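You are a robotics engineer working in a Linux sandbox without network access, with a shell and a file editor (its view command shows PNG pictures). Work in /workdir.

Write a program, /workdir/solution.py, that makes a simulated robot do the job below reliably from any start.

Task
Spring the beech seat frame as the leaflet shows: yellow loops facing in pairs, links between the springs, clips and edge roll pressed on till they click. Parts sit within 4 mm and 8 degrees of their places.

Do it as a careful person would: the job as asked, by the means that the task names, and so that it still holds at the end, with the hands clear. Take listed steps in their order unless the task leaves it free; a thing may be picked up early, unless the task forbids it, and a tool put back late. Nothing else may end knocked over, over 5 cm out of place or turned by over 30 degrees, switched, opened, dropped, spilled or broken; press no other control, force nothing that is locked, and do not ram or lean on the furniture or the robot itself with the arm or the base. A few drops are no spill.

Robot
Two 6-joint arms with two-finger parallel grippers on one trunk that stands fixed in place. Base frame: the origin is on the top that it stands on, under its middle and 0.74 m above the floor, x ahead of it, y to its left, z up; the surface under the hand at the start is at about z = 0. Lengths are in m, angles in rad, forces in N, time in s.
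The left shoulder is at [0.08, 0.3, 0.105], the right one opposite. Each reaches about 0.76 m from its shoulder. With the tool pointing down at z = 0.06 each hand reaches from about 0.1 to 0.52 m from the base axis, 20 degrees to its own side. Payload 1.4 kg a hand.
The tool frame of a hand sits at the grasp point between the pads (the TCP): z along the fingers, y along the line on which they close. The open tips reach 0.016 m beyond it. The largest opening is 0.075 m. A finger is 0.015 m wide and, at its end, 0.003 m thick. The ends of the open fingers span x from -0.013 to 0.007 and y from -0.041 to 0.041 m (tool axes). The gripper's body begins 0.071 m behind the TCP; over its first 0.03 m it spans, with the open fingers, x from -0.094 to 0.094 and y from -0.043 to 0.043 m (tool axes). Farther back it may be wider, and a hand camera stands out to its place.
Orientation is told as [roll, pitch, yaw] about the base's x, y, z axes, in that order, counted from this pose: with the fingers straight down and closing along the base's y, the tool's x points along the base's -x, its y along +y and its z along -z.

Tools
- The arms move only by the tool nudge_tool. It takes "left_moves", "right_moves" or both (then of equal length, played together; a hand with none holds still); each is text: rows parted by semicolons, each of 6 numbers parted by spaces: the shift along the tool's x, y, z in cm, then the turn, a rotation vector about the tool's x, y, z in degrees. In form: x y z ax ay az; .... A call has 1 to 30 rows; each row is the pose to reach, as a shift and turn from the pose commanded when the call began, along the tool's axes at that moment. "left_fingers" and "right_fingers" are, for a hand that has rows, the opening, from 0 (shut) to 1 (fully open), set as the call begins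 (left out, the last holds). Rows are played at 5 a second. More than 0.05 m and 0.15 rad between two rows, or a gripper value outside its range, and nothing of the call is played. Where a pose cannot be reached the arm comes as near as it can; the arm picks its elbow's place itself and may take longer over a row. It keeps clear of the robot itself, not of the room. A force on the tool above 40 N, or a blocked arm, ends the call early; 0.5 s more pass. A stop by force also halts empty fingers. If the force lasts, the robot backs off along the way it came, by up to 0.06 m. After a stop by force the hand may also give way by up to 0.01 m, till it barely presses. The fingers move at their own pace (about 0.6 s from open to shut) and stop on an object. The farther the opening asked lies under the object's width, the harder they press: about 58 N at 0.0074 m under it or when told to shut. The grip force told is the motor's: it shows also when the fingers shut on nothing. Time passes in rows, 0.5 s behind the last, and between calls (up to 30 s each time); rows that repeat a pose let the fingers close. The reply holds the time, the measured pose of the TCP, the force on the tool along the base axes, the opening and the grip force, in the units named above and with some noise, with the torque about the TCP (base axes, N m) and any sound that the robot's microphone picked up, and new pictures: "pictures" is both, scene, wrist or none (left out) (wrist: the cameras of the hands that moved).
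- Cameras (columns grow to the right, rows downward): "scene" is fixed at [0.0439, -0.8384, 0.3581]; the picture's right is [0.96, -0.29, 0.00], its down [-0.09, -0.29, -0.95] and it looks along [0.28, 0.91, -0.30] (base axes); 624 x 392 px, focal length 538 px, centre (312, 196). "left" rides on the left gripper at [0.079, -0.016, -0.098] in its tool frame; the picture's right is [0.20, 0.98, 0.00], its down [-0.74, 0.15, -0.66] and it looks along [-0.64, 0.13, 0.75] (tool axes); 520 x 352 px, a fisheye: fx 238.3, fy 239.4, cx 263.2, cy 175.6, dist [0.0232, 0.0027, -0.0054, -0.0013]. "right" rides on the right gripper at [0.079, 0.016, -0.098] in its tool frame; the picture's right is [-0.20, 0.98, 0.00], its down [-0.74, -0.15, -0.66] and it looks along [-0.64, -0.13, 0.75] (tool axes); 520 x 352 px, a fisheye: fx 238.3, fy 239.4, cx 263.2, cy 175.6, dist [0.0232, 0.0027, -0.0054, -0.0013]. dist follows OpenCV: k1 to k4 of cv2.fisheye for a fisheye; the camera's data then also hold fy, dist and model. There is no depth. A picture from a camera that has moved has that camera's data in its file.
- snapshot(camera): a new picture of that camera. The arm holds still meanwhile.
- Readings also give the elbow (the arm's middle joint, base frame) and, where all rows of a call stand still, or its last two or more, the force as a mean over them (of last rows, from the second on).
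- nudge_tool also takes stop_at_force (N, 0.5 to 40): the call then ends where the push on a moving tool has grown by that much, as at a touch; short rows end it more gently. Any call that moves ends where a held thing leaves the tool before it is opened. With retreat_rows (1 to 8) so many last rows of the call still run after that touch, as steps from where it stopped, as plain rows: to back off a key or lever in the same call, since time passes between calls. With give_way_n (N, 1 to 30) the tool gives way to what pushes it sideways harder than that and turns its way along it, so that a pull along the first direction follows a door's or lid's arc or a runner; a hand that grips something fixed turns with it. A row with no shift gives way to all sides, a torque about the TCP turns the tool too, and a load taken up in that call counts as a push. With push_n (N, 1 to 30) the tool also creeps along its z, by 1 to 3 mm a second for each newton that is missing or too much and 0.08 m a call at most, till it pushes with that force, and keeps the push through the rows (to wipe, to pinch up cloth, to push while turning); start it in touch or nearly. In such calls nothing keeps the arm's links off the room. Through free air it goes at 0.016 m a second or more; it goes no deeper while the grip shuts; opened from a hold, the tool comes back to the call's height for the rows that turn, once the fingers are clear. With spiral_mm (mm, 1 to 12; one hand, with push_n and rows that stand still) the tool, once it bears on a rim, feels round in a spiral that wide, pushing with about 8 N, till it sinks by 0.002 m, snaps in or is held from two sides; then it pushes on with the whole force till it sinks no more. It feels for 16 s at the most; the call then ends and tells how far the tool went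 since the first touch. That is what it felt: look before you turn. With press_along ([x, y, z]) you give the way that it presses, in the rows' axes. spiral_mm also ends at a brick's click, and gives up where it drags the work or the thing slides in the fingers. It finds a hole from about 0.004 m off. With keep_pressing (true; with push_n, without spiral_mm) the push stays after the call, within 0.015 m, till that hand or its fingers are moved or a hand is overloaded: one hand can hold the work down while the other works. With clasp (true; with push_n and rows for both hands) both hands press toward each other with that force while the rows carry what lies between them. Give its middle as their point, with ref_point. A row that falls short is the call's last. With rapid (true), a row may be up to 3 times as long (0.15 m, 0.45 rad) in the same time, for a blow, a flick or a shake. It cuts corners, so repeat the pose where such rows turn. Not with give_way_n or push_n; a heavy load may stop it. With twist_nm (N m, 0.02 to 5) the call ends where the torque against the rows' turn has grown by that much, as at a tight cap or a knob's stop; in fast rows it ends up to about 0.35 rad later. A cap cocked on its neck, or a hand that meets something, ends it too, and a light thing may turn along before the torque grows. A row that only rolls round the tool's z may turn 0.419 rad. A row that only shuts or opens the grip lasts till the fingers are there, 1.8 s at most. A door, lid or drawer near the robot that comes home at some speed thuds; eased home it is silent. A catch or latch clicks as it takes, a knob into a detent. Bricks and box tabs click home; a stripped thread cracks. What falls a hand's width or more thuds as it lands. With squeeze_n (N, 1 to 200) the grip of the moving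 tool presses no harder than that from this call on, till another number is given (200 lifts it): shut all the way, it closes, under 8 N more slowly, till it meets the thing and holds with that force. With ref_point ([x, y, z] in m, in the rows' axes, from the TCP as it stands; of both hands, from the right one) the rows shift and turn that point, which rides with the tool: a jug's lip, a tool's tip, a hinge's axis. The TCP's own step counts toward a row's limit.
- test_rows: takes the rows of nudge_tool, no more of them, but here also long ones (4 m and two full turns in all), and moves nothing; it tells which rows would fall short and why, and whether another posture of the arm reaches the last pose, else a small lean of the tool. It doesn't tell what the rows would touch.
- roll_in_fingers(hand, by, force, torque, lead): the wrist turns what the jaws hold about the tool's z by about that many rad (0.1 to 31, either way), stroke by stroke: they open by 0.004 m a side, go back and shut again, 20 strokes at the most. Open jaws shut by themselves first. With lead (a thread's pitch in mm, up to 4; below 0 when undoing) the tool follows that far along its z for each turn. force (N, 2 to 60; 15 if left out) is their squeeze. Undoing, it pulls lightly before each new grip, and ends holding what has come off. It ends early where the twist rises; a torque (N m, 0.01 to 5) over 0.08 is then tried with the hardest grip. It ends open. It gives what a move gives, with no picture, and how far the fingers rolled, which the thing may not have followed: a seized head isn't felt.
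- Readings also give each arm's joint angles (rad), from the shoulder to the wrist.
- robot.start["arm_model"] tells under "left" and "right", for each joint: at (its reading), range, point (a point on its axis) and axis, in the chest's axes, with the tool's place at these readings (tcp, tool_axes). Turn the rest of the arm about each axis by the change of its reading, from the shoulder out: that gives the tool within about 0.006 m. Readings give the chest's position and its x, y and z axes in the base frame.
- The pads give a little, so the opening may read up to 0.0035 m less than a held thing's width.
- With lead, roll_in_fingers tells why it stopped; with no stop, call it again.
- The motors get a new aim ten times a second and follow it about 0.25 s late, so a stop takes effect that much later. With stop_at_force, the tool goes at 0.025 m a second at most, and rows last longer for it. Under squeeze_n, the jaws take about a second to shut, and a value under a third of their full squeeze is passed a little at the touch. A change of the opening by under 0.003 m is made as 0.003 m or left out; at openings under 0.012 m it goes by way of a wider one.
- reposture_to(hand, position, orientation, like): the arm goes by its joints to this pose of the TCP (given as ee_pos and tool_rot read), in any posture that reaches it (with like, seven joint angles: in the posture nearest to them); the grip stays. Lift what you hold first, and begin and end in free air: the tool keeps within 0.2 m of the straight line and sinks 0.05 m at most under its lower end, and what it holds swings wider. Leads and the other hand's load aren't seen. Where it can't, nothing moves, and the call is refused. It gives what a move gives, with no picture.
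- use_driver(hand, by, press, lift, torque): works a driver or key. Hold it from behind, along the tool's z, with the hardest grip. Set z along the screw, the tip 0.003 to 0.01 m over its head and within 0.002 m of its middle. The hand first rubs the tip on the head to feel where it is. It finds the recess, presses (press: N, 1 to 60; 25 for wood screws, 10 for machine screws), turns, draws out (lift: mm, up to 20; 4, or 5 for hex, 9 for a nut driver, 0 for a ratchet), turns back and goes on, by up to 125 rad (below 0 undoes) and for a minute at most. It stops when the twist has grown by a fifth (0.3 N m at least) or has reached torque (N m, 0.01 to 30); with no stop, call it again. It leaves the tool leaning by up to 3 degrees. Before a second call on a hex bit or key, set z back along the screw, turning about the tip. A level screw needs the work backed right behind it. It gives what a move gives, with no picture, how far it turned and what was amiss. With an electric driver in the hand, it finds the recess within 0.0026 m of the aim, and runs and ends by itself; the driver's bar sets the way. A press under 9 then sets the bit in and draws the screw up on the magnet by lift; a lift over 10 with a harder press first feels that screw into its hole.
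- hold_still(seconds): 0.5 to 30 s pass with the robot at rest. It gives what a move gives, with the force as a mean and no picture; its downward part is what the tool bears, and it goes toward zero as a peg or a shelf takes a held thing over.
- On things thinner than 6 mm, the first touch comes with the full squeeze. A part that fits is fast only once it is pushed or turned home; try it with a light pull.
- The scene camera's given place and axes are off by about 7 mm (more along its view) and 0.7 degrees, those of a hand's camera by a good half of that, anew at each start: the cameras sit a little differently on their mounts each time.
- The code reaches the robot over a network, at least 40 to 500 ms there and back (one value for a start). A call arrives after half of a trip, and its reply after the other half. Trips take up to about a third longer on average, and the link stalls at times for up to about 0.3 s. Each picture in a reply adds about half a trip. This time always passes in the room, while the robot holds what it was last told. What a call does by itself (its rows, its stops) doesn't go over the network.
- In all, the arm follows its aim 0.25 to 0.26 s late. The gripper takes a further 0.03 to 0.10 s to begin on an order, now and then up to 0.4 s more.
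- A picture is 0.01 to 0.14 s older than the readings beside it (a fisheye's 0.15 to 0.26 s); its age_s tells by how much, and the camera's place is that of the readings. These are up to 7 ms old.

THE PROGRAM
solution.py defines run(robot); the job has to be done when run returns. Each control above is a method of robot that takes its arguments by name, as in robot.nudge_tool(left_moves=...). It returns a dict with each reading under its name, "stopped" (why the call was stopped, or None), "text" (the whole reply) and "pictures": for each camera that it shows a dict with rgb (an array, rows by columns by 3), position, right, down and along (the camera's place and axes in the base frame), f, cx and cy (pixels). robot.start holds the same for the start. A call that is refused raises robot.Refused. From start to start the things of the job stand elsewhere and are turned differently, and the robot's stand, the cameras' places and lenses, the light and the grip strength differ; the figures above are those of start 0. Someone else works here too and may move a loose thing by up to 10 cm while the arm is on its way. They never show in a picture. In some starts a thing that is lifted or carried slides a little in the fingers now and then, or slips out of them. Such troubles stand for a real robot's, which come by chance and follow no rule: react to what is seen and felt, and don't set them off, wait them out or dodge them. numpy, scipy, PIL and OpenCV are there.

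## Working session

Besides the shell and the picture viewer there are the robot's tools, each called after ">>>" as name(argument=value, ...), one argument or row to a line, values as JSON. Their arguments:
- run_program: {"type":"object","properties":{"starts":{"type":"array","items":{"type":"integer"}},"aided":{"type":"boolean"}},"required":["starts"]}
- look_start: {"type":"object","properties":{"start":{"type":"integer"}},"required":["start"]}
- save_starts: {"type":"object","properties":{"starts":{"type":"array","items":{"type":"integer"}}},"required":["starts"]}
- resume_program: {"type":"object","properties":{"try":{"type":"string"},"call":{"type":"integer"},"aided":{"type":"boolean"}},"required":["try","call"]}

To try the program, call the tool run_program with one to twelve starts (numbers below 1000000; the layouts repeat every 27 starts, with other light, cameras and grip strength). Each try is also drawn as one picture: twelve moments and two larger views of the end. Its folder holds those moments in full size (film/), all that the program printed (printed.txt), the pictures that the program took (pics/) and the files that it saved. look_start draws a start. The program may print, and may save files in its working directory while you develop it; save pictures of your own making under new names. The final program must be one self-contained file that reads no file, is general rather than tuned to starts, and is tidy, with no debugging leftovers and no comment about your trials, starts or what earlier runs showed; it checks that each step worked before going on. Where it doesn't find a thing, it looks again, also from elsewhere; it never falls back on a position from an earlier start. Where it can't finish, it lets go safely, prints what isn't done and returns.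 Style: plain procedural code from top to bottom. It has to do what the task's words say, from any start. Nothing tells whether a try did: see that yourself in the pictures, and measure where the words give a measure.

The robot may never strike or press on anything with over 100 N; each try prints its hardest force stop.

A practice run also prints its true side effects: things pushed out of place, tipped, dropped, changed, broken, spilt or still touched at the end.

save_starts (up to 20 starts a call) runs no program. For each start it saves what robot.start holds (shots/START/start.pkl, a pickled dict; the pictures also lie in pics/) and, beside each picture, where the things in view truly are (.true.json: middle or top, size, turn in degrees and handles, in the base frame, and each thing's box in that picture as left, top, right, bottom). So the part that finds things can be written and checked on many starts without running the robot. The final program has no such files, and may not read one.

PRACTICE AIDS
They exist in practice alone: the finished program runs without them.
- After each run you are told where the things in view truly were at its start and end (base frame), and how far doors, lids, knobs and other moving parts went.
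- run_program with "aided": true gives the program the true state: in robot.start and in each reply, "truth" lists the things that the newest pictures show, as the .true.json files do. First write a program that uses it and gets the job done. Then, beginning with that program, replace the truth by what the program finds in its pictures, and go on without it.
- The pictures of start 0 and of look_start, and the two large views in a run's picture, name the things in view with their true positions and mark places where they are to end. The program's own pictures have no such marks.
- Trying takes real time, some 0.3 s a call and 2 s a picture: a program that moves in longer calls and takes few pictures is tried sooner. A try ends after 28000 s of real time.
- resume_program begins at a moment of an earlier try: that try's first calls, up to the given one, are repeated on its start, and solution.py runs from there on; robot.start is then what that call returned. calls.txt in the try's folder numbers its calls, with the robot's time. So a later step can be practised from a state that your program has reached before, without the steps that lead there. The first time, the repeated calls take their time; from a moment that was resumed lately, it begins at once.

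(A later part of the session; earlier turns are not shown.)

```bash
cd /workdir; wc -l src/*.py dev/*.py
```

```text
  122 src/a_geom.py
  132 src/b_shapes.py
  231 src/c_sight.py
   62 src/d_calib.py
   87 src/e_plan.py
  155 src/f_move.py
  197 src/g_world.py
  190 src/h_handle.py
  139 src/z_main.py
   32 dev/cam.py
   82 dev/env.py
  109 dev/fake.py
   14 dev/ik.py
   25 dev/kin.py
   34 dev/lib0.py
   44 dev/rec.py
   22 dev/runs.py
 1677 total
```

```bash
cd /workdir; cat src/a_geom.py src/b_shapes.py
```

```text
import cv2
import numpy as np
from scipy.optimize import linear_sum_assignment
from scipy.spatial.transform import Rotation

# ---------------------------------------------------------------- poses

SIDES = ('left', 'right')
UP = np.array([0.0, 0.0, 1.0])


def shift(x=0.0, y=0.0, z=0.0):
    pose = np.eye(4)
    pose[:3, 3] = x, y, z
    return pose


def turn(axis, angle):
    """Rotation about axis 0, 1 or 2."""
    pose = np.eye(4)
    i, j = (axis + 1) % 3, (axis + 2) % 3
    pose[i, i] = pose[j, j] = np.cos(angle)
    pose[j, i] = np.sin(angle)
    pose[i, j] = -pose[j, i]
    return pose


def flat(x, y, yaw, z=0.0):
    return shift(x, y, z) @ turn(2, yaw)


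def inv(pose):
    out = np.eye(4)
    out[:3, :3] = pose[:3, :3].T
    out[:3, 3] = -pose[:3, :3].T @ pose[:3, 3]
    return out


def from_vector(v):
    """Pose from a shift and a rotation vector."""
    pose = shift(*v[:3])
    pose[:3, :3] = cv2.Rodrigues(np.array(v[3:], float))[0]
    return pose


def to_vector(pose):
    return np.r_[pose[:3, 3], Rotation.from_matrix(pose[:3, :3]).as_rotvec()]


def apply(pose, points):
    return points @ pose[:3, :3].T + pose[:3, 3]


def yaw_of(pose):
    return np.arctan2(pose[1, 0], pose[0, 0])


def wrap(angle, period=2 * np.pi):
    return (angle + period / 2) % period - period / 2


def length(v):
    return np.linalg.norm(v, axis=-1)


def unit(v):
    return v / np.maximum(length(v), 1e-12)[..., None]


# ---------------------------------------------------------------- arm kinematics

MIRROR = {'left': -1, 'right': 1}
BASE = {'left': np.array([0.06, 0.3, 0.105]), 'right': np.array([0.06, -0.3, 0.105])}
JOINT_LOW = np.array([-2.583, -1.536, 0.035, -1.536, 0.035, -2.059])
JOINT_HIGH = np.array([3.019, 2.059, 3.054, 1.536, 3.107, 2.059])
UPPER_ARM, FOREARM, ELBOW_BEND = 0.264, np.hypot(0.245, 0.06), np.arctan2(0.06, 0.245)
WRIST_TO_TCP = np.array([0.044, 0.0, 0.166])
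TOOL_DOWN = np.diag([-1.0, 1.0, -1.0, 1.0])


def chain(side, q):
    """Point and axis of each joint, and the pose of the TCP."""
    m = MIRROR[side]
    steps = ((BASE[side], 2, m, q[0]), ((0.02, 0, 0), 1, 1, q[1]), ((0, 0, UPPER_ARM), 1, 1, q[2]),
             ((-0.06, 0, 0.245), 1, 1, q[3]), ((0, 0, 0.074), 0, m, q[4] - np.pi / 2), ((0, 0, 0), 2, m, q[5]))
    pose, points, axes = np.eye(4), [], []
    for offset, axis, sign, angle in steps:
        pose = pose @ shift(*offset) @ turn(axis, sign * angle)
        points.append(pose[:3, 3])
        axes.append(sign * pose[:3, axis])
    return np.array(points), np.array(axes), pose @ shift(*WRIST_TO_TCP)


def forward(side, q):
    return chain(side, q)[2]


def jacobian(side, q):
    points, axes, tcp = chain(side, q)
    return np.c_[np.cross(axes, tcp[:3, 3] - points), axes].T


def inverse(side, tcp):
    """Joint angles for one TCP pose or a stack of them; the elbow comes out straight where the arm is too short."""
    m = MIRROR[side]
    x, y, z = np.moveaxis(tcp[..., :3, 3] - tcp[..., :3, :3] @ WRIST_TO_TCP - BASE[side], -1, 0)
    heading = np.arctan2(y, x)
    cos, sin = np.cos(heading)[..., None], np.sin(heading)[..., None]
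    radial, across = cos * tcp[..., 0, :3] + sin * tcp[..., 1, :3], cos * tcp[..., 1, :3] - sin * tcp[..., 0, :3]
    pitch = np.arctan2(radial[..., 2], tcp[..., 2, 2]) % (2 * np.pi)
    out, up = np.hypot(x, y) - 0.02 - 0.074 * np.sin(pitch), z - 0.074 * np.cos(pitch)
    bend = np.arccos(np.clip((out ** 2 + up ** 2 - UPPER_ARM ** 2 - FOREARM ** 2) / (2 * UPPER_ARM * FOREARM), -1, 1))
    shoulder = np.arctan2(out, up) - np.arctan2(FOREARM * np.sin(bend), UPPER_ARM + FOREARM * np.cos(bend))
    elbow = bend + ELBOW_BEND
    return np.stack([m * heading, shoulder, elbow, pitch - shoulder - elbow,
                     np.pi / 2 - m * np.arcsin(np.clip(across[..., 2], -1, 1)),
                     m * np.arctan2(across[..., 0], across[..., 1])], axis=-1)


def margin(q):
    """How far postures are from the joint stops and from the stretched elbow (rad)."""
    return np.minimum(np.minimum(q - JOINT_LOW, JOINT_HIGH - q).min(-1), q[..., 2] - ELBOW_BEND - 0.2)


# ---------------------------------------------------------------- shapes (m)

WIRE = 0.002
FRAME_TOP, POCKET_FLOOR, BOARD_TOP = 0.032, 0.0275, 0.020
POCKETS = (-0.093, -0.031, 0.031, 0.093)
SPRING_END, PEG_X, PEG_Y = 0.11025, 0.110, -0.146


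def box(x0, x1, y0, y1, z0, z1):
    return np.array([(x, y, z) for x in (x0, x1) for y in (y0, y1) for z in (z0, z1)])


def ring(x, y, z, radius):
    angles = np.arange(20) * np.pi / 10
    return np.c_[x + radius * np.cos(angles), y + radius * np.sin(angles), np.full(20, z)]


def rounded_box(x, y, z0, z1, radius):
    ball = np.concatenate([ring(0, 0, radius * np.sin(a), radius * np.cos(a))[::2] for a in np.linspace(-1.5, 1.5, 7)])
    core = box(radius - x, x - radius, radius - y, y - radius, z0 + radius, z1 - radius)
    return (core[:, None] + ball).reshape(-1, 3)


def border(x, y, z, count=24, middle=0.0):
    """Points round a rectangle of half sizes x and y."""
    corners = np.array([(-x, -y), (x, -y), (x, y), (-x, y), (-x, -y)]) + (0, middle)
    arc = np.r_[0, np.cumsum(length(np.diff(corners, axis=0)))]
    stops = (np.arange(count) + 0.5) * arc[-1] / count
    return np.c_[np.interp(stops, arc, corners[:, 0]), np.interp(stops, arc, corners[:, 1]), np.full(count, z)]


# A shape is made of convex 'pieces' or of a bent 'line', and may bear 'details' of other colours. Its 'marks' tell which colour shows where,
# 'key' is the point by whose colour it is first noticed, and 'period' the turn after which it looks the same.
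# 'grips' lists the hand's yaw, the width held and a penalty; 'tips' is how low the fingers reach on it.

def frame_shape():
    """Origin on the table in the middle of the opening, x along the pocket rails, the pegs at -y."""
    pieces = [box(s * 0.132, s * 0.160, -0.160, 0.140, 0, FRAME_TOP) for s in (-1, 1)]
    lands = np.r_[-0.16, np.add.outer(POCKETS, (-0.0235, 0.0235)).ravel(), 0.16].reshape(-1, 2)
    holes = []
    for s, outer in ((-1, 0.160), (1, 0.140)):
        pieces += [box(-0.16, 0.16, s * 0.09, s * outer, 0, POCKET_FLOOR),
                   box(-0.16, 0.16, s * 0.1138, s * outer, 0, FRAME_TOP)]
        pieces += [box(x0, x1, s * 0.09, s * 0.115, 0.02, FRAME_TOP) for x0, x1 in lands]
        holes += [(ring(x, s * (SPRING_END + y), z, 0.0032), 'hole')
                  for x in POCKETS for y, z in ((-0.01, POCKET_FLOOR), (0.01, FRAME_TOP))]
    pieces += [np.r_[ring(x, PEG_Y, FRAME_TOP, 0.004), ring(x, PEG_Y, 0.043, 0.004)] for x in (-PEG_X, PEG_X)]
    marks = dict(wood=np.r_[border(0.152, 0.142, FRAME_TOP, 32, -0.01), border(0.14, 0.098, 0.03, 32)],
                 table=np.r_[border(0.18, 0.17, 0.016, 32, -0.01), border(0.112, 0.07, 0.016)])
    return dict(name='frame', colour='wood', pieces=pieces, details=holes, marks=marks, period=2 * np.pi,
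                key=('wood', (0, 0, FRAME_TOP)), area=0.006, scatter=0.07)


def board_shape():
    """The board that holds the clips: origin on the table under its middle, y along it."""
    marks = dict(wood=np.r_[border(0.05, 0.084, BOARD_TOP), border(0.002, 0.08, BOARD_TOP, 8)],
                 table=border(0.069, 0.104, 0.01))
    return dict(name='board', colour='wood', pieces=[box(-0.055, 0.055, -0.09, 0.09, 0, BOARD_TOP)], marks=marks,
                period=np.pi, key=('wood', (0, 0, BOARD_TOP)), area=0.003, scatter=0.03)


def spring_shape():
    """Origin under its middle, y along it, the yellow loop at +x."""
    pitch, radius, arm = 0.0245, 0.01225, 0.0076
    angles = np.linspace(-np.pi / 2, np.pi / 2, 14)
    line = [(-0.018, -SPRING_END)]
    for loop in range(-4, 5):
        side = 1 - 2 * (loop % 2)
        line += [(side * (arm + radius * np.cos(a)), loop * pitch + radius * np.sin(a)) for a in angles]
    line = np.array(line + [(-0.018, SPRING_END)])
    arc = np.r_[0, np.cumsum(length(np.diff(line, axis=0)))]
    x, y = (np.interp(np.linspace(0, arc[-1], 200), arc, column) for column in line.T)
    line = np.c_[x, y, np.interp(np.abs(y), (0.041, 0.049, 0.0735, 0.086), (0.0186, 0.0168, 0.0059, WIRE))]
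    marks = dict(wire=line[::3], yellow=line[96:104], table=line[::11] * (-1, 1, 1) * (0.4, 1, 1))
    return dict(name='spring', colour='wire', line=line, marks=marks, period=2 * np.pi,
                key=('yellow', (0.016, 0, 0.0186)), area=0.00003, scatter=0.002,
                count=4, grips=[(0, 0.0285, 0)], tips=0.010, entry=0.0045, clicks=False)


def clip_shape():
    """Origin in the middle of its body's underside, x along it."""
    pins = [np.r_[ring(x, 0, 0.001, 0.0027), ring(x, 0, -0.011, 0.0027), ring(x, 0, -0.014, 0.0012)] for x in (-0.01, 0.01)]
    return dict(name='clip', colour='white', pieces=[rounded_box(0.016, 0.008, 0, 0.012, 0.0018)] + pins, period=np.pi,
                count=8, grips=[(0, 0.016, 0), (np.pi / 2, 0.032, 0.3)], tips=0.003, entry=0.014, clicks=True)


def link_shape():
    """Origin under its middle, x along it."""
    feet = [np.r_[ring(x, 0, 0.01, 0.008), ring(x, 0, 0.003, 0.008), ring(x, 0, 0, 0.006)] for x in (-0.0226, 0.0226)]
    marks = dict(red=border(0.028, 0.005, 0.017, 16), table=border(0.042, 0.02, 0.01))
    return dict(name='link', colour='red', pieces=[rounded_box(0.032, 0.009, 0.0088, 0.019, 0.002)] + feet, marks=marks,
                period=np.pi, key=('red', (0, 0, 0.015)), area=0.0004, scatter=0.008,
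                count=4, grips=[(0, 0.018, 0), (np.pi / 2, 0.064, 0.8)], tips=0.0105, entry=0.0088, clicks=False)


def roll_shape():
    """Origin in the middle of its underside, x along it."""
    arc = np.linspace(0, np.pi, 13)
    profile = [(-0.0124, 0), (0.0124, 0), *zip(0.0124 * np.cos(arc), 0.016 + 0.009 * np.sin(arc))]
    marks = dict(blue=np.r_[border(0.148, 0.006, 0.015), [(-0.15, 0, 0.015), (0.15, 0, 0.015)] * 3],
                 table=np.r_[border(0.17, 0.027, 0.012), [(-0.168, 0, 0.012), (0.168, 0, 0.012)] * 3])
    return dict(name='edge roll', colour='blue', pieces=[np.array([(x, y, z) for x in (-0.155, 0.155) for y, z in profile])],
                marks=marks, period=np.pi, key=('blue', (0, 0, 0.015)), area=0.0015, scatter=0.04,
                count=1, grips=[(0, 0.025, 0)], tips=0.005, entry=0.012, clicks=True)


FINGER = 1e-3 * np.array([(15.8, 6.3, 0.2, 2.8, -3.6, 0.1), (4.6, 6.3, 0.2, 4.7, -14.2, 0.1), (-9.5, 6.3, 0.8, 7.2, -26.8, 0.7),
                          (-53.2, 6.3, 3.6, 25.2, -58.7, 2.8), (-64.0, 6.3, 4.5, 25.5, -63.0, 4.5)])
GRIPPER_BODY = dict(pieces=[box(-0.07, 0.007, -0.075, 0.075, -0.095, -0.0635)])


def finger_shape(width, sections=FINGER):
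    """Both fingers in the tool's axes, from their three-cornered sections."""
    slices = [[np.array([(x, side * (width / 2 + y), z) for x, y in ((front, inner), (front, outer), (back, heel))])
               for z, front, inner, outer, back, heel in sections] for side in (-1, 1)]
    return dict(colour='dark', pieces=[np.r_[a, b] for finger in slices for a, b in zip(finger, finger[1:])])


FRAME, BOARD, SPRING = frame_shape(), board_shape(), spring_shape()
CLIP, LINK, ROLL = clip_shape(), link_shape(), roll_shape()

SLOTS = [shift(x, y, BOARD_TOP) for x in (-0.028, 0.028) for y in (-0.069, -0.023, 0.023, 0.069)]

# The leaflet's steps: which kind of part goes to which poses on the frame.
STEPS = [(SPRING, [flat(x, 0, 0, POCKET_FLOOR) for x in POCKETS[::2]]),
         (SPRING, [flat(x, 0, np.pi, POCKET_FLOOR) for x in POCKETS[1::2]]),
         (CLIP, [flat(x, y, np.pi / 2, FRAME_TOP) for x in POCKETS for y in (-SPRING_END, SPRING_END)]),
         (LINK, [shift(x, 0, 0.0393) for x in (-0.062, 0.062)]),
         (LINK, [shift(0, y, 0.0393) for y in (-0.0245, 0.0245)]),
         (ROLL, [shift(0, PEG_Y, FRAME_TOP)])]
```

```bash
cd /workdir; cat src/c_sight.py src/d_calib.py src/e_plan.py
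```

```text
# ---------------------------------------------------------------- pictures

def ramp(value, low, high):
    return np.clip((value - low) / (high - low), 0, 1)


def colour_classes(rgb):
    """How much each pixel is of each material, judged against the green of the table."""
    logs = np.log(cv2.GaussianBlur(rgb, (0, 0), 0.7) + 4)
    hue = np.dstack([logs[..., 0] - logs[..., 1], logs[..., 2] - logs[..., 1], logs[..., 1]])
    green = np.array([-0.19, -0.17, 4.7])
    for spread in (0.13, 0.08, 0.06):
        alike = (length(hue[..., :2] - green[:2]) < spread) & (hue[..., 2] > 3.6)
        if alike.sum() > 500:
            green = np.median(hue[alike], axis=0)
    red, blue, light = np.moveaxis(hue - green, -1, 0).astype(np.float32)
    lit = ramp(light, -1.5, -1.1)
    warm = ramp(red - blue, 0.15, 0.4)
    table = ramp(np.hypot(red, blue), 0.2, 0.08) * lit
    lemon = -blue - 1.2 * red
    yellow = ramp(lemon, -0.2, 0.0) * ramp(red, 0.05, 0.2) * ramp(light + 2.5 * np.maximum(lemon, 0), -0.3, 0.0)
    scarlet = ramp(red + 0.5 * blue, 0.45, 0.75)
    sky = ramp(blue - red, 0.03, 0.18) * ramp(blue, 0.08, 0.2) * lit
    steel = cv2.GaussianBlur(np.where(yellow > 0.5, 0.3, np.maximum(blue, -0.2) - 0.16 * light), (0, 0), 0.8)
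    streak = cv2.morphologyEx(steel, cv2.MORPH_TOPHAT, cv2.getStructuringElement(cv2.MORPH_ELLIPSE, (15, 15)))
    return dict(table=table, yellow=yellow, red=scarlet, blue=sky, dark=ramp(light, -0.05, -0.5),
                wood=warm * (1 - scarlet) * (1 - yellow) * lit,
                white=(1 - warm) * (1 - table) * (1 - sky) * ramp(light, -0.6, -0.2),
                wire=ramp(streak, 0.02, 0.08) * ramp(light - 2 * yellow, 0.3, 0), streak=cv2.GaussianBlur(streak, (0, 0), 1),
                hole=ramp(light, 0.2, -0.5))


def camera_pose(picture):
    pose = shift(*picture['position'])
    u, _, vt = np.linalg.svd(np.array([picture['right'], picture['down'], picture['along']]).T)
    pose[:3, :3] = u @ vt
    return pose


def make_view(picture, camera):
    rgb = picture['rgb'].astype(np.float32)
    return dict(camera=camera, rgb=rgb, colours=colour_classes(rgb), dist=np.array(picture['dist']),
                focal=np.array([picture['f'], picture['fy']]), centre=np.array([picture['cx'], picture['cy']]))


def project(view, points):
    local = (points - view['camera'][:3, 3]) @ view['camera'][:3, :3]
    radius = np.maximum(np.hypot(local[..., 0], local[..., 1]), 1e-9)
    angle = np.arctan2(radius, local[..., 2])
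    square = np.minimum(angle, 1.25) ** 2
    bent = angle * (1 + square * np.polyval(view['dist'][::-1], square))
    return local[..., :2] * (bent / radius)[..., None] * view['focal'] + view['centre']


def sample(image, pixels):
    pixels = pixels.astype(np.float32)
    return cv2.remap(image, pixels[..., 0], pixels[..., 1], cv2.INTER_LINEAR)


# ---------------------------------------------------------------- outlines

def rim(view, corners, spacing=2.5):
    """Points along the silhouette of a convex piece, and their tangents."""
    rays = unit(corners - view['camera'][:3, 3])
    ahead = unit(rays.mean(0))
    across = unit(np.cross(view['camera'][:3, 1], ahead))
    plane = np.c_[rays @ across, rays @ np.cross(ahead, across)] / np.maximum(rays @ ahead, 0.01)[:, None]
    order = cv2.convexHull(plane.astype(np.float32), returnPoints=False)[:, 0]
    order = np.r_[order, order[0]]
    arc = np.r_[0, np.cumsum(length(np.diff(rays[order], axis=0)))]
    count = max(8, int(arc[-1] * view['focal'][0] / spacing))
    stops = (np.arange(count) + 0.5) * arc[-1] / count
    leg = np.searchsorted(arc, stops) - 1
    tangents = corners[order[leg + 1]] - corners[order[leg]]
    share = (stops - arc[leg]) / (arc[leg + 1] - arc[leg])
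    return corners[order[leg]] + tangents * share[:, None], unit(tangents)


def paint(mask, view, shape, pose):
    """Mark the pixels that a shape covers."""
    for corners in shape.get('pieces', ()):
        loop = project(view, rim(view, apply(pose, corners), 2.0)[0])
        cv2.fillPoly(mask, [np.round(loop * 16).astype(np.int32)], 1, shift=4)
    if 'line' in shape:
        line = apply(pose, shape['line'])
        thick = int(2 * WIRE * view['focal'][0] / length(line - view['camera'][:3, 3]).min() + 1)
        cv2.polylines(mask, [np.round(project(view, line) * 16).astype(np.int32)], False, 1, min(thick, 30), shift=4)
    return mask


def blank(view):
    return np.zeros(view['rgb'].shape[:2], np.uint8)


def blind_spot(view, tool, width):
    """Pixels outside the lens's circle or taken up by the hand."""
    rows, columns = np.indices(view['rgb'].shape[:2])
    mask = (np.hypot(columns - view['centre'][0], rows - view['centre'][1]) > 1.07 * view['focal'][0]).astype(np.uint8)
    return paint(paint(mask, view, GRIPPER_BODY, tool), view, finger_shape(width), tool)


def clear_pixels(view, covers=()):
    """Where neither the lens's rim, the hand, nor one of the given things is in the way."""
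    mask = view['blind'].copy()
    for shape, pose in covers:
        paint(mask, view, shape, pose)
    return 1 - cv2.dilate(mask, np.ones((5, 5), np.uint8))


def edge_model(view, shape, pose, clear, with_details):
    """Visible edge points of a shape: place, pixel, outward normal and material."""
    groups = []
    if 'line' in shape:
        line = apply(pose, shape['line'])
        groups.append(((line, unit(np.gradient(line, axis=0))), 'streak'))
    groups += [(rim(view, apply(pose, corners)), shape['colour']) for corners in shape.get('pieces', ())]
    if with_details:
        groups += [(rim(view, apply(pose, corners), 1.8), colour) for corners, colour in shape.get('details', ())]
    points = np.concatenate([edge[0] for edge, _ in groups])
    tangents = np.concatenate([edge[1] for edge, _ in groups])
    colours = np.concatenate([[colour] * len(edge[0]) for edge, colour in groups])
    pixels = project(view, points)
    along = unit(project(view, points + 1e-5 * tangents) - pixels)
    normals = np.c_[along[:, 1], -along[:, 0]]
    keep = sample(clear.astype(np.float32), pixels[None])[0] > 0.9
    if len(shape.get('pieces', ())) > 1:
        own = paint(blank(view), view, shape, pose).astype(np.float32)
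        keep &= (sample(own, (pixels + 1.7 * normals)[None])[0] < 0.3) | (colours != shape['colour'])
    return points[keep], pixels[keep], normals[keep], colours[keep]


def find_edges(view, pixels, normals, colours, reach, clear):
    """Offset along each normal to where the material ends, or to the middle of a wire, and how plain that is."""
    steps = np.arange(-reach - 2, reach + 2.1, 0.5)
    probes = pixels[:, None] + normals[:, None] * steps[:, None]
    profile = sample(view['rgb'], probes)
    material = np.zeros(probes.shape[:2], np.float32)
    for colour in set(colours):
        material[colours == colour] = sample(view['colours'][colour], probes[colours == colour])
    slope = length(profile[:, 5:-3] - profile[:, 3:-5])
    drop = np.clip(material[:, :-8] - material[:, 8:], 0, 1)
    wire = colours == 'streak'
    slope[wire], drop[wire] = 200 * material[wire, 4:-4], ramp(material[wire, 4:-4], 0.03, 0.12)
    drop *= sample(clear.astype(np.float32), probes)[:, 4:-4]
    steps = steps[4:-4]
    peaks = (slope[:, 1:-1] >= slope[:, :-2]) & (slope[:, 1:-1] >= slope[:, 2:])
    plain = (np.minimum(slope / 15, 1) * drop)[:, 1:-1] * peaks
    best = np.argmax(plain * np.sqrt(slope[:, 1:-1]) / (1 + (steps[1:-1] / reach) ** 2), axis=1)
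    rows = np.arange(len(best))
    before, at, after = (slope[rows, best + k] for k in range(3))
    offset = steps[best + 1] + 0.25 * np.clip((after - before) / np.maximum(2 * at - before - after, 1e-3), -1, 1)
    return offset, ramp(plain[rows, best], 0.12, 0.4)


def fit(views, shape, guess, spread, covers=(), reaches=(9, 6, 4, 3, 2, 2), about=None):
    """Refine a pose on the shape's edges.

    spread holds the guess's uncertainty (three shifts, three turns) in the axes of the pose 'about'.
    Returns the pose, the share of the expected edges that were seen, their number, and the covariance in those axes.
    """
    about = guess if about is None else about
    local, spread = inv(about) @ guess, np.array(spread)
    clears = [clear_pixels(view, covers) for view in views]
    nudges = [from_vector(1e-5 * row) for row in np.eye(6)]
    change = np.zeros(6)
    for reach in reaches:
        base = about @ from_vector(change)
        slopes, offsets, weights = [], [], []
        for view, clear in zip(views, clears):
            points, pixels, normals, colours = edge_model(view, shape, base @ local, clear, reach <= 4)
            if len(points) < 3:
                continue
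            offset, weight = find_edges(view, pixels, normals, colours, reach, clear)
            moved = np.array([project(view, apply(base @ nudge @ inv(base), points)) for nudge in nudges])
            slopes.append(np.einsum('knd,nd->nk', moved - pixels, normals) / 1e-5 * spread)
            offsets.append(offset)
            weights.append(weight)
        if not slopes:
            return dict(pose=guess, share=0.0, seen=0, covariance=np.diag(spread ** 2))
        slopes, offsets, weights = (np.concatenate(x) for x in (slopes, offsets, weights))
        step = np.zeros(6)
        for scale in np.geomspace(reach / 1.5, reach / 5, 4):
            weight = weights / (1 + ((offsets - slopes @ step) / scale) ** 2) / max(1.0, reach / 3) ** 2
            information = slopes.T * weight @ slopes + np.eye(6)
            step = np.linalg.solve(information, slopes.T * weight @ offsets - change / spread)
        change = to_vector(from_vector(change) @ from_vector(step * spread))
    seen = np.sum((np.abs(offsets - slopes @ step) < 1.0) & (weights > 0.3))
    return dict(pose=about @ from_vector(change) @ local, share=seen / len(offsets), seen=seen,
                covariance=np.linalg.inv(information) * np.outer(spread, spread))


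# ---------------------------------------------------------------- searching

CELL, MAP_CORNER = 0.003, np.array([-0.1, -0.81])
MAP_POINTS = MAP_CORNER + CELL * np.stack(np.meshgrid(np.arange(300), np.arange(540)), axis=-1)
RANDOM = np.random.default_rng(0)


def evidence(view, colour):
    """1 where a colour shows, -1 where another does, 0 where the picture tells nothing."""
    return (2 * view['colours'][colour] - 1) * (1 - view['blind']).astype(np.float32)


def overhead(view, colour, height):
    """The evidence for a colour on a level plane, as a map."""
    return sample(evidence(view, colour), project(view, np.dstack([MAP_POINTS, np.full(MAP_POINTS.shape[:2], height)])))


def spots(view, shape):
    """Middles of the patches that have a shape's key colour."""
    colour, key = shape['key']
    _, _, stats, middles = cv2.connectedComponentsWithStats((overhead(view, colour, key[2]) > 0).astype(np.uint8))
    return MAP_CORNER + CELL * middles[1:][stats[1:, cv2.CC_STAT_AREA] * CELL ** 2 > shape['area']]


def best_match(view, shape, spot):
    """The level pose near a spot that agrees best with a shape's marks, and its score up to 1."""
    images = {colour: cv2.GaussianBlur(evidence(view, colour), (0, 0), 0.7) for colour in shape['marks']}
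    key, scatter = np.array(shape['key'][1]) * (1, 1, 0), np.array([shape['scatter'], shape['scatter'], 0.2])
    tries = np.c_[spot + scatter[:2] * RANDOM.normal(size=(1500, 2)), RANDOM.uniform(-np.pi, np.pi, 1500)]
    for shrink in (0.5, 0.25, 0.12, 0.06, 0.03):
        heading, scores = np.exp(1j * tries[:, 2:]), 0
        for colour, marks in shape['marks'].items():
            places = (marks - key)[:, :2] @ (1, 1j) * heading + tries[:, :1] + 1j * tries[:, 1:2]
            points = np.dstack([places.real, places.imag, np.broadcast_to(marks[:, 2], places.shape)])
            scores = scores + sample(images[colour], project(view, points)).mean(1) / len(images)
        best = tries[np.argsort(-scores)[:25]]
        tries = np.r_[best, np.repeat(best, 20, axis=0) + shrink * scatter * RANDOM.normal(size=(500, 3))]
    return flat(*best[0]) @ shift(*-key), scores.max()


# ---------------------------------------------------------------- where the hands truly are

# One Kalman filter holds, for each arm, six joint offsets and the errors of its base and its tool,
# and then the frame's x, y and yaw.
ARM_ERRORS = {'left': slice(0, 18), 'right': slice(18, 36)}
ARM_SPREAD = [0.04] * 6 + [0.012] * 3 + [0.02] * 3 + [0.001] * 3 + [0.005] * 3
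BELIEF = dict(mean=np.zeros(39), covariance=np.diag(np.square(ARM_SPREAD * 2 + [1.0] * 3)))
ARMS = {side: dict(sag=np.zeros(6)) for side in SIDES}


def arm_errors(side, mean):
    errors = mean[ARM_ERRORS[side]]
    return errors[:6], shift(*BASE[side]) @ from_vector(errors[6:12]) @ shift(*-BASE[side]), from_vector(errors[12:])


def true_tool(side, q, mean=None):
    """Pose of the TCP at these joint readings."""
    offsets, base, tool = arm_errors(side, BELIEF['mean'] if mean is None else mean)
    return base @ forward(side, q + offsets) @ tool


def joints_for(side, tools):
    """Joint readings at which the TCP truly has these poses."""
    offsets, base, tool = arm_errors(side, BELIEF['mean'])
    return inverse(side, inv(base) @ tools @ inv(tool)) - offsets


def frame_pose():
    return flat(*BELIEF['mean'][-3:])


def doubt_frame(metres, radians):
    BELIEF['covariance'][-3:, -3:] += np.diag(np.square([metres, metres, radians]))


def aim(view):
    """Give a view its camera's pose by the present belief."""
    view['tool'] = true_tool(view['side'], view['q'])
    view['camera'] = view['tool'] @ ARMS[view['side']]['mount']
    return view


def learn(view, found):
    """Update the belief from a fit of the frame about the camera; False where it doesn't agree."""
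    side, seen = view['side'], inv(view['camera']) @ found['pose']
    noise = found['covariance'] + np.diag(np.square([0.0005] * 3 + [0.002] * 3))
    prior, covariance = BELIEF['mean'], BELIEF['covariance']
    mean = prior
    for _ in range(3):
        misses = np.array([to_vector(seen @ inv(flat(*m[-3:])) @ true_tool(side, view['q'], m) @ ARMS[side]['mount'])
                           for m in np.r_[[mean], mean + 1e-5 * np.eye(39)]])
        slopes = (misses[1:] - misses[0]).T / 1e-5
        surprise, weights = slopes @ (mean - prior) - misses[0], np.linalg.inv(slopes @ covariance @ slopes.T + noise)
        gain = covariance @ slopes.T @ weights
        mean = prior + gain @ surprise
    log('learn', side, 'chi %.1f' % (surprise @ weights @ surprise), 'share %.2f' % found['share'], found['seen'])  # dev
    if surprise @ weights @ surprise > 45:
        return False
    BELIEF.update(mean=mean, covariance=covariance - gain @ slopes @ covariance)
    return True


# ---------------------------------------------------------------- choosing arm and grasp

HOVER, NEVER = 0.035, 100.0
HAND = np.r_[border(0.096, 0.045, -0.068), border(0.104, 0.045, -0.1), border(0.04, 0.077, -0.06) - (0.032, 0, 0)]


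def opening_for(width):
    return min(width + 0.014, 0.075)


def finger_points(width):
    """Points on the outer edges of both fingers."""
    levels = np.array([0.0158, 0.012, 0.006, 0, -0.01, -0.025, -0.04])
    front, _, outer, back, heel = (np.interp(-levels, -FINGER[:, 0], column) for column in FINGER.T[1:])
    return np.concatenate([np.c_[x, side * (width / 2 + y), levels] for side in (-1, 1) for x, y in ((front, outer), (back, heel))])


def grasps_of(shape):
    """The ways to hold a part: the tool's pose on it, the width held, and a penalty."""
    grasps, own = [], relief([(shape, shift(0.4))])
    for yaw, width, penalty in shape['grips']:
        for half in (0, np.pi):
            for lean in np.radians(np.arange(-40, 46, 5)):
                tool = turn(2, yaw + half) @ turn(1, -lean) @ TOOL_DOWN @ shift(0.001, 0, -0.009)
                tool[2, 3] += shape['tips'] - apply(tool, finger_points(width))[:, 2].min()
                if clearance(own, shift(0.4) @ tool, HAND) > -0.005:
                    grasps.append(dict(tool=tool, width=width, penalty=penalty + (lean / 0.6) ** 2))
    return grasps


def to_cells(points):
    return (points[..., :2] - MAP_CORNER) / CELL


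def solids(shape):
    return shape['pieces'] if 'pieces' in shape else [shape['line'][k:k + 5] + WIRE * UP for k in range(0, 196, 4)]


def relief(things):
    """Height map of these things and of the robot's columns and mast."""
    heights = np.zeros(MAP_POINTS.shape[:2], np.float32)
    pieces = [apply(pose, corners) for shape, pose in things for corners in solids(shape)]
    pieces += [ring(*BASE[side][:2], 0.17, 0.062) for side in SIDES] + [ring(0, 0, 0.6, 0.06)]
    for corners in sorted(pieces, key=lambda corners: corners[:, 2].max()):
        cv2.fillConvexPoly(heights, cv2.convexHull(np.round(to_cells(corners)).astype(np.int32)), corners[:, 2].max())
    return cv2.dilate(heights, np.ones((3, 3), np.uint8))


def height_under(heights, points):
    cells = np.clip(np.round(to_cells(points)).astype(int), 0, np.array(heights.shape[::-1]) - 1)
    return heights[cells[..., 1], cells[..., 0]]


def clearance(heights, poses, points):
    """For each pose, the least height of its points over a map."""
    points = points @ poses[..., :3, :3].swapaxes(-1, -2) + poses[..., None, :3, 3]
    return (points[..., 2] - height_under(heights, points)).min(-1)


def effort(poses, grasps, heights):
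    """How awkward each grasp is at each of a part's poses, as an array by arm, pose and grasp."""
    costs = np.zeros((2, len(poses), len(grasps)))
    for k, grasp in enumerate(grasps):
        tools = np.array(poses) @ grasp['tool']
        hand = np.r_[HAND, finger_points(opening_for(grasp['width']))]
        room = clearance(heights, tools, hand)
        costs[:, :, k] = (grasp['penalty'] + NEVER * (room < 0.001) + ramp(clearance(heights, tools, HAND), 0.012, 0)
                          + 3 * ramp(clearance(WORLD['unknown'], tools, hand), 0, -0.03))
        for arm, side in enumerate(SIDES):
            spare = np.minimum(margin(joints_for(side, tools)), margin(joints_for(side, shift(z=HOVER) @ tools)) + 0.03)
            costs[arm, :, k] += NEVER * (spare < 0.07) + ramp(spare, 0.3, 0.07)
    return costs


def alike(shape, pose):
    """The poses in which a part looks the same."""
    return [pose @ turn(2, yaw) for yaw in np.arange(0, 6, shape['period'])]


def free_places(shape, heights):
    """Poses on the bare table where a part could be set down."""
    poses = np.array([flat(*place) for place in RANDOM.uniform((0.1, -0.7, -np.pi), (0.55, 0.7, np.pi), (4000, 3))])
    half = np.abs(np.concatenate(solids(shape))).max(0)
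    footprint = np.concatenate([border(*(half[:2] + 0.02) * scale, 0.001, 60) for scale in (1, 0.6, 0.2)])
    return poses[clearance(np.maximum(heights, WORLD['unknown']), poses, footprint) > 0][:400]
```

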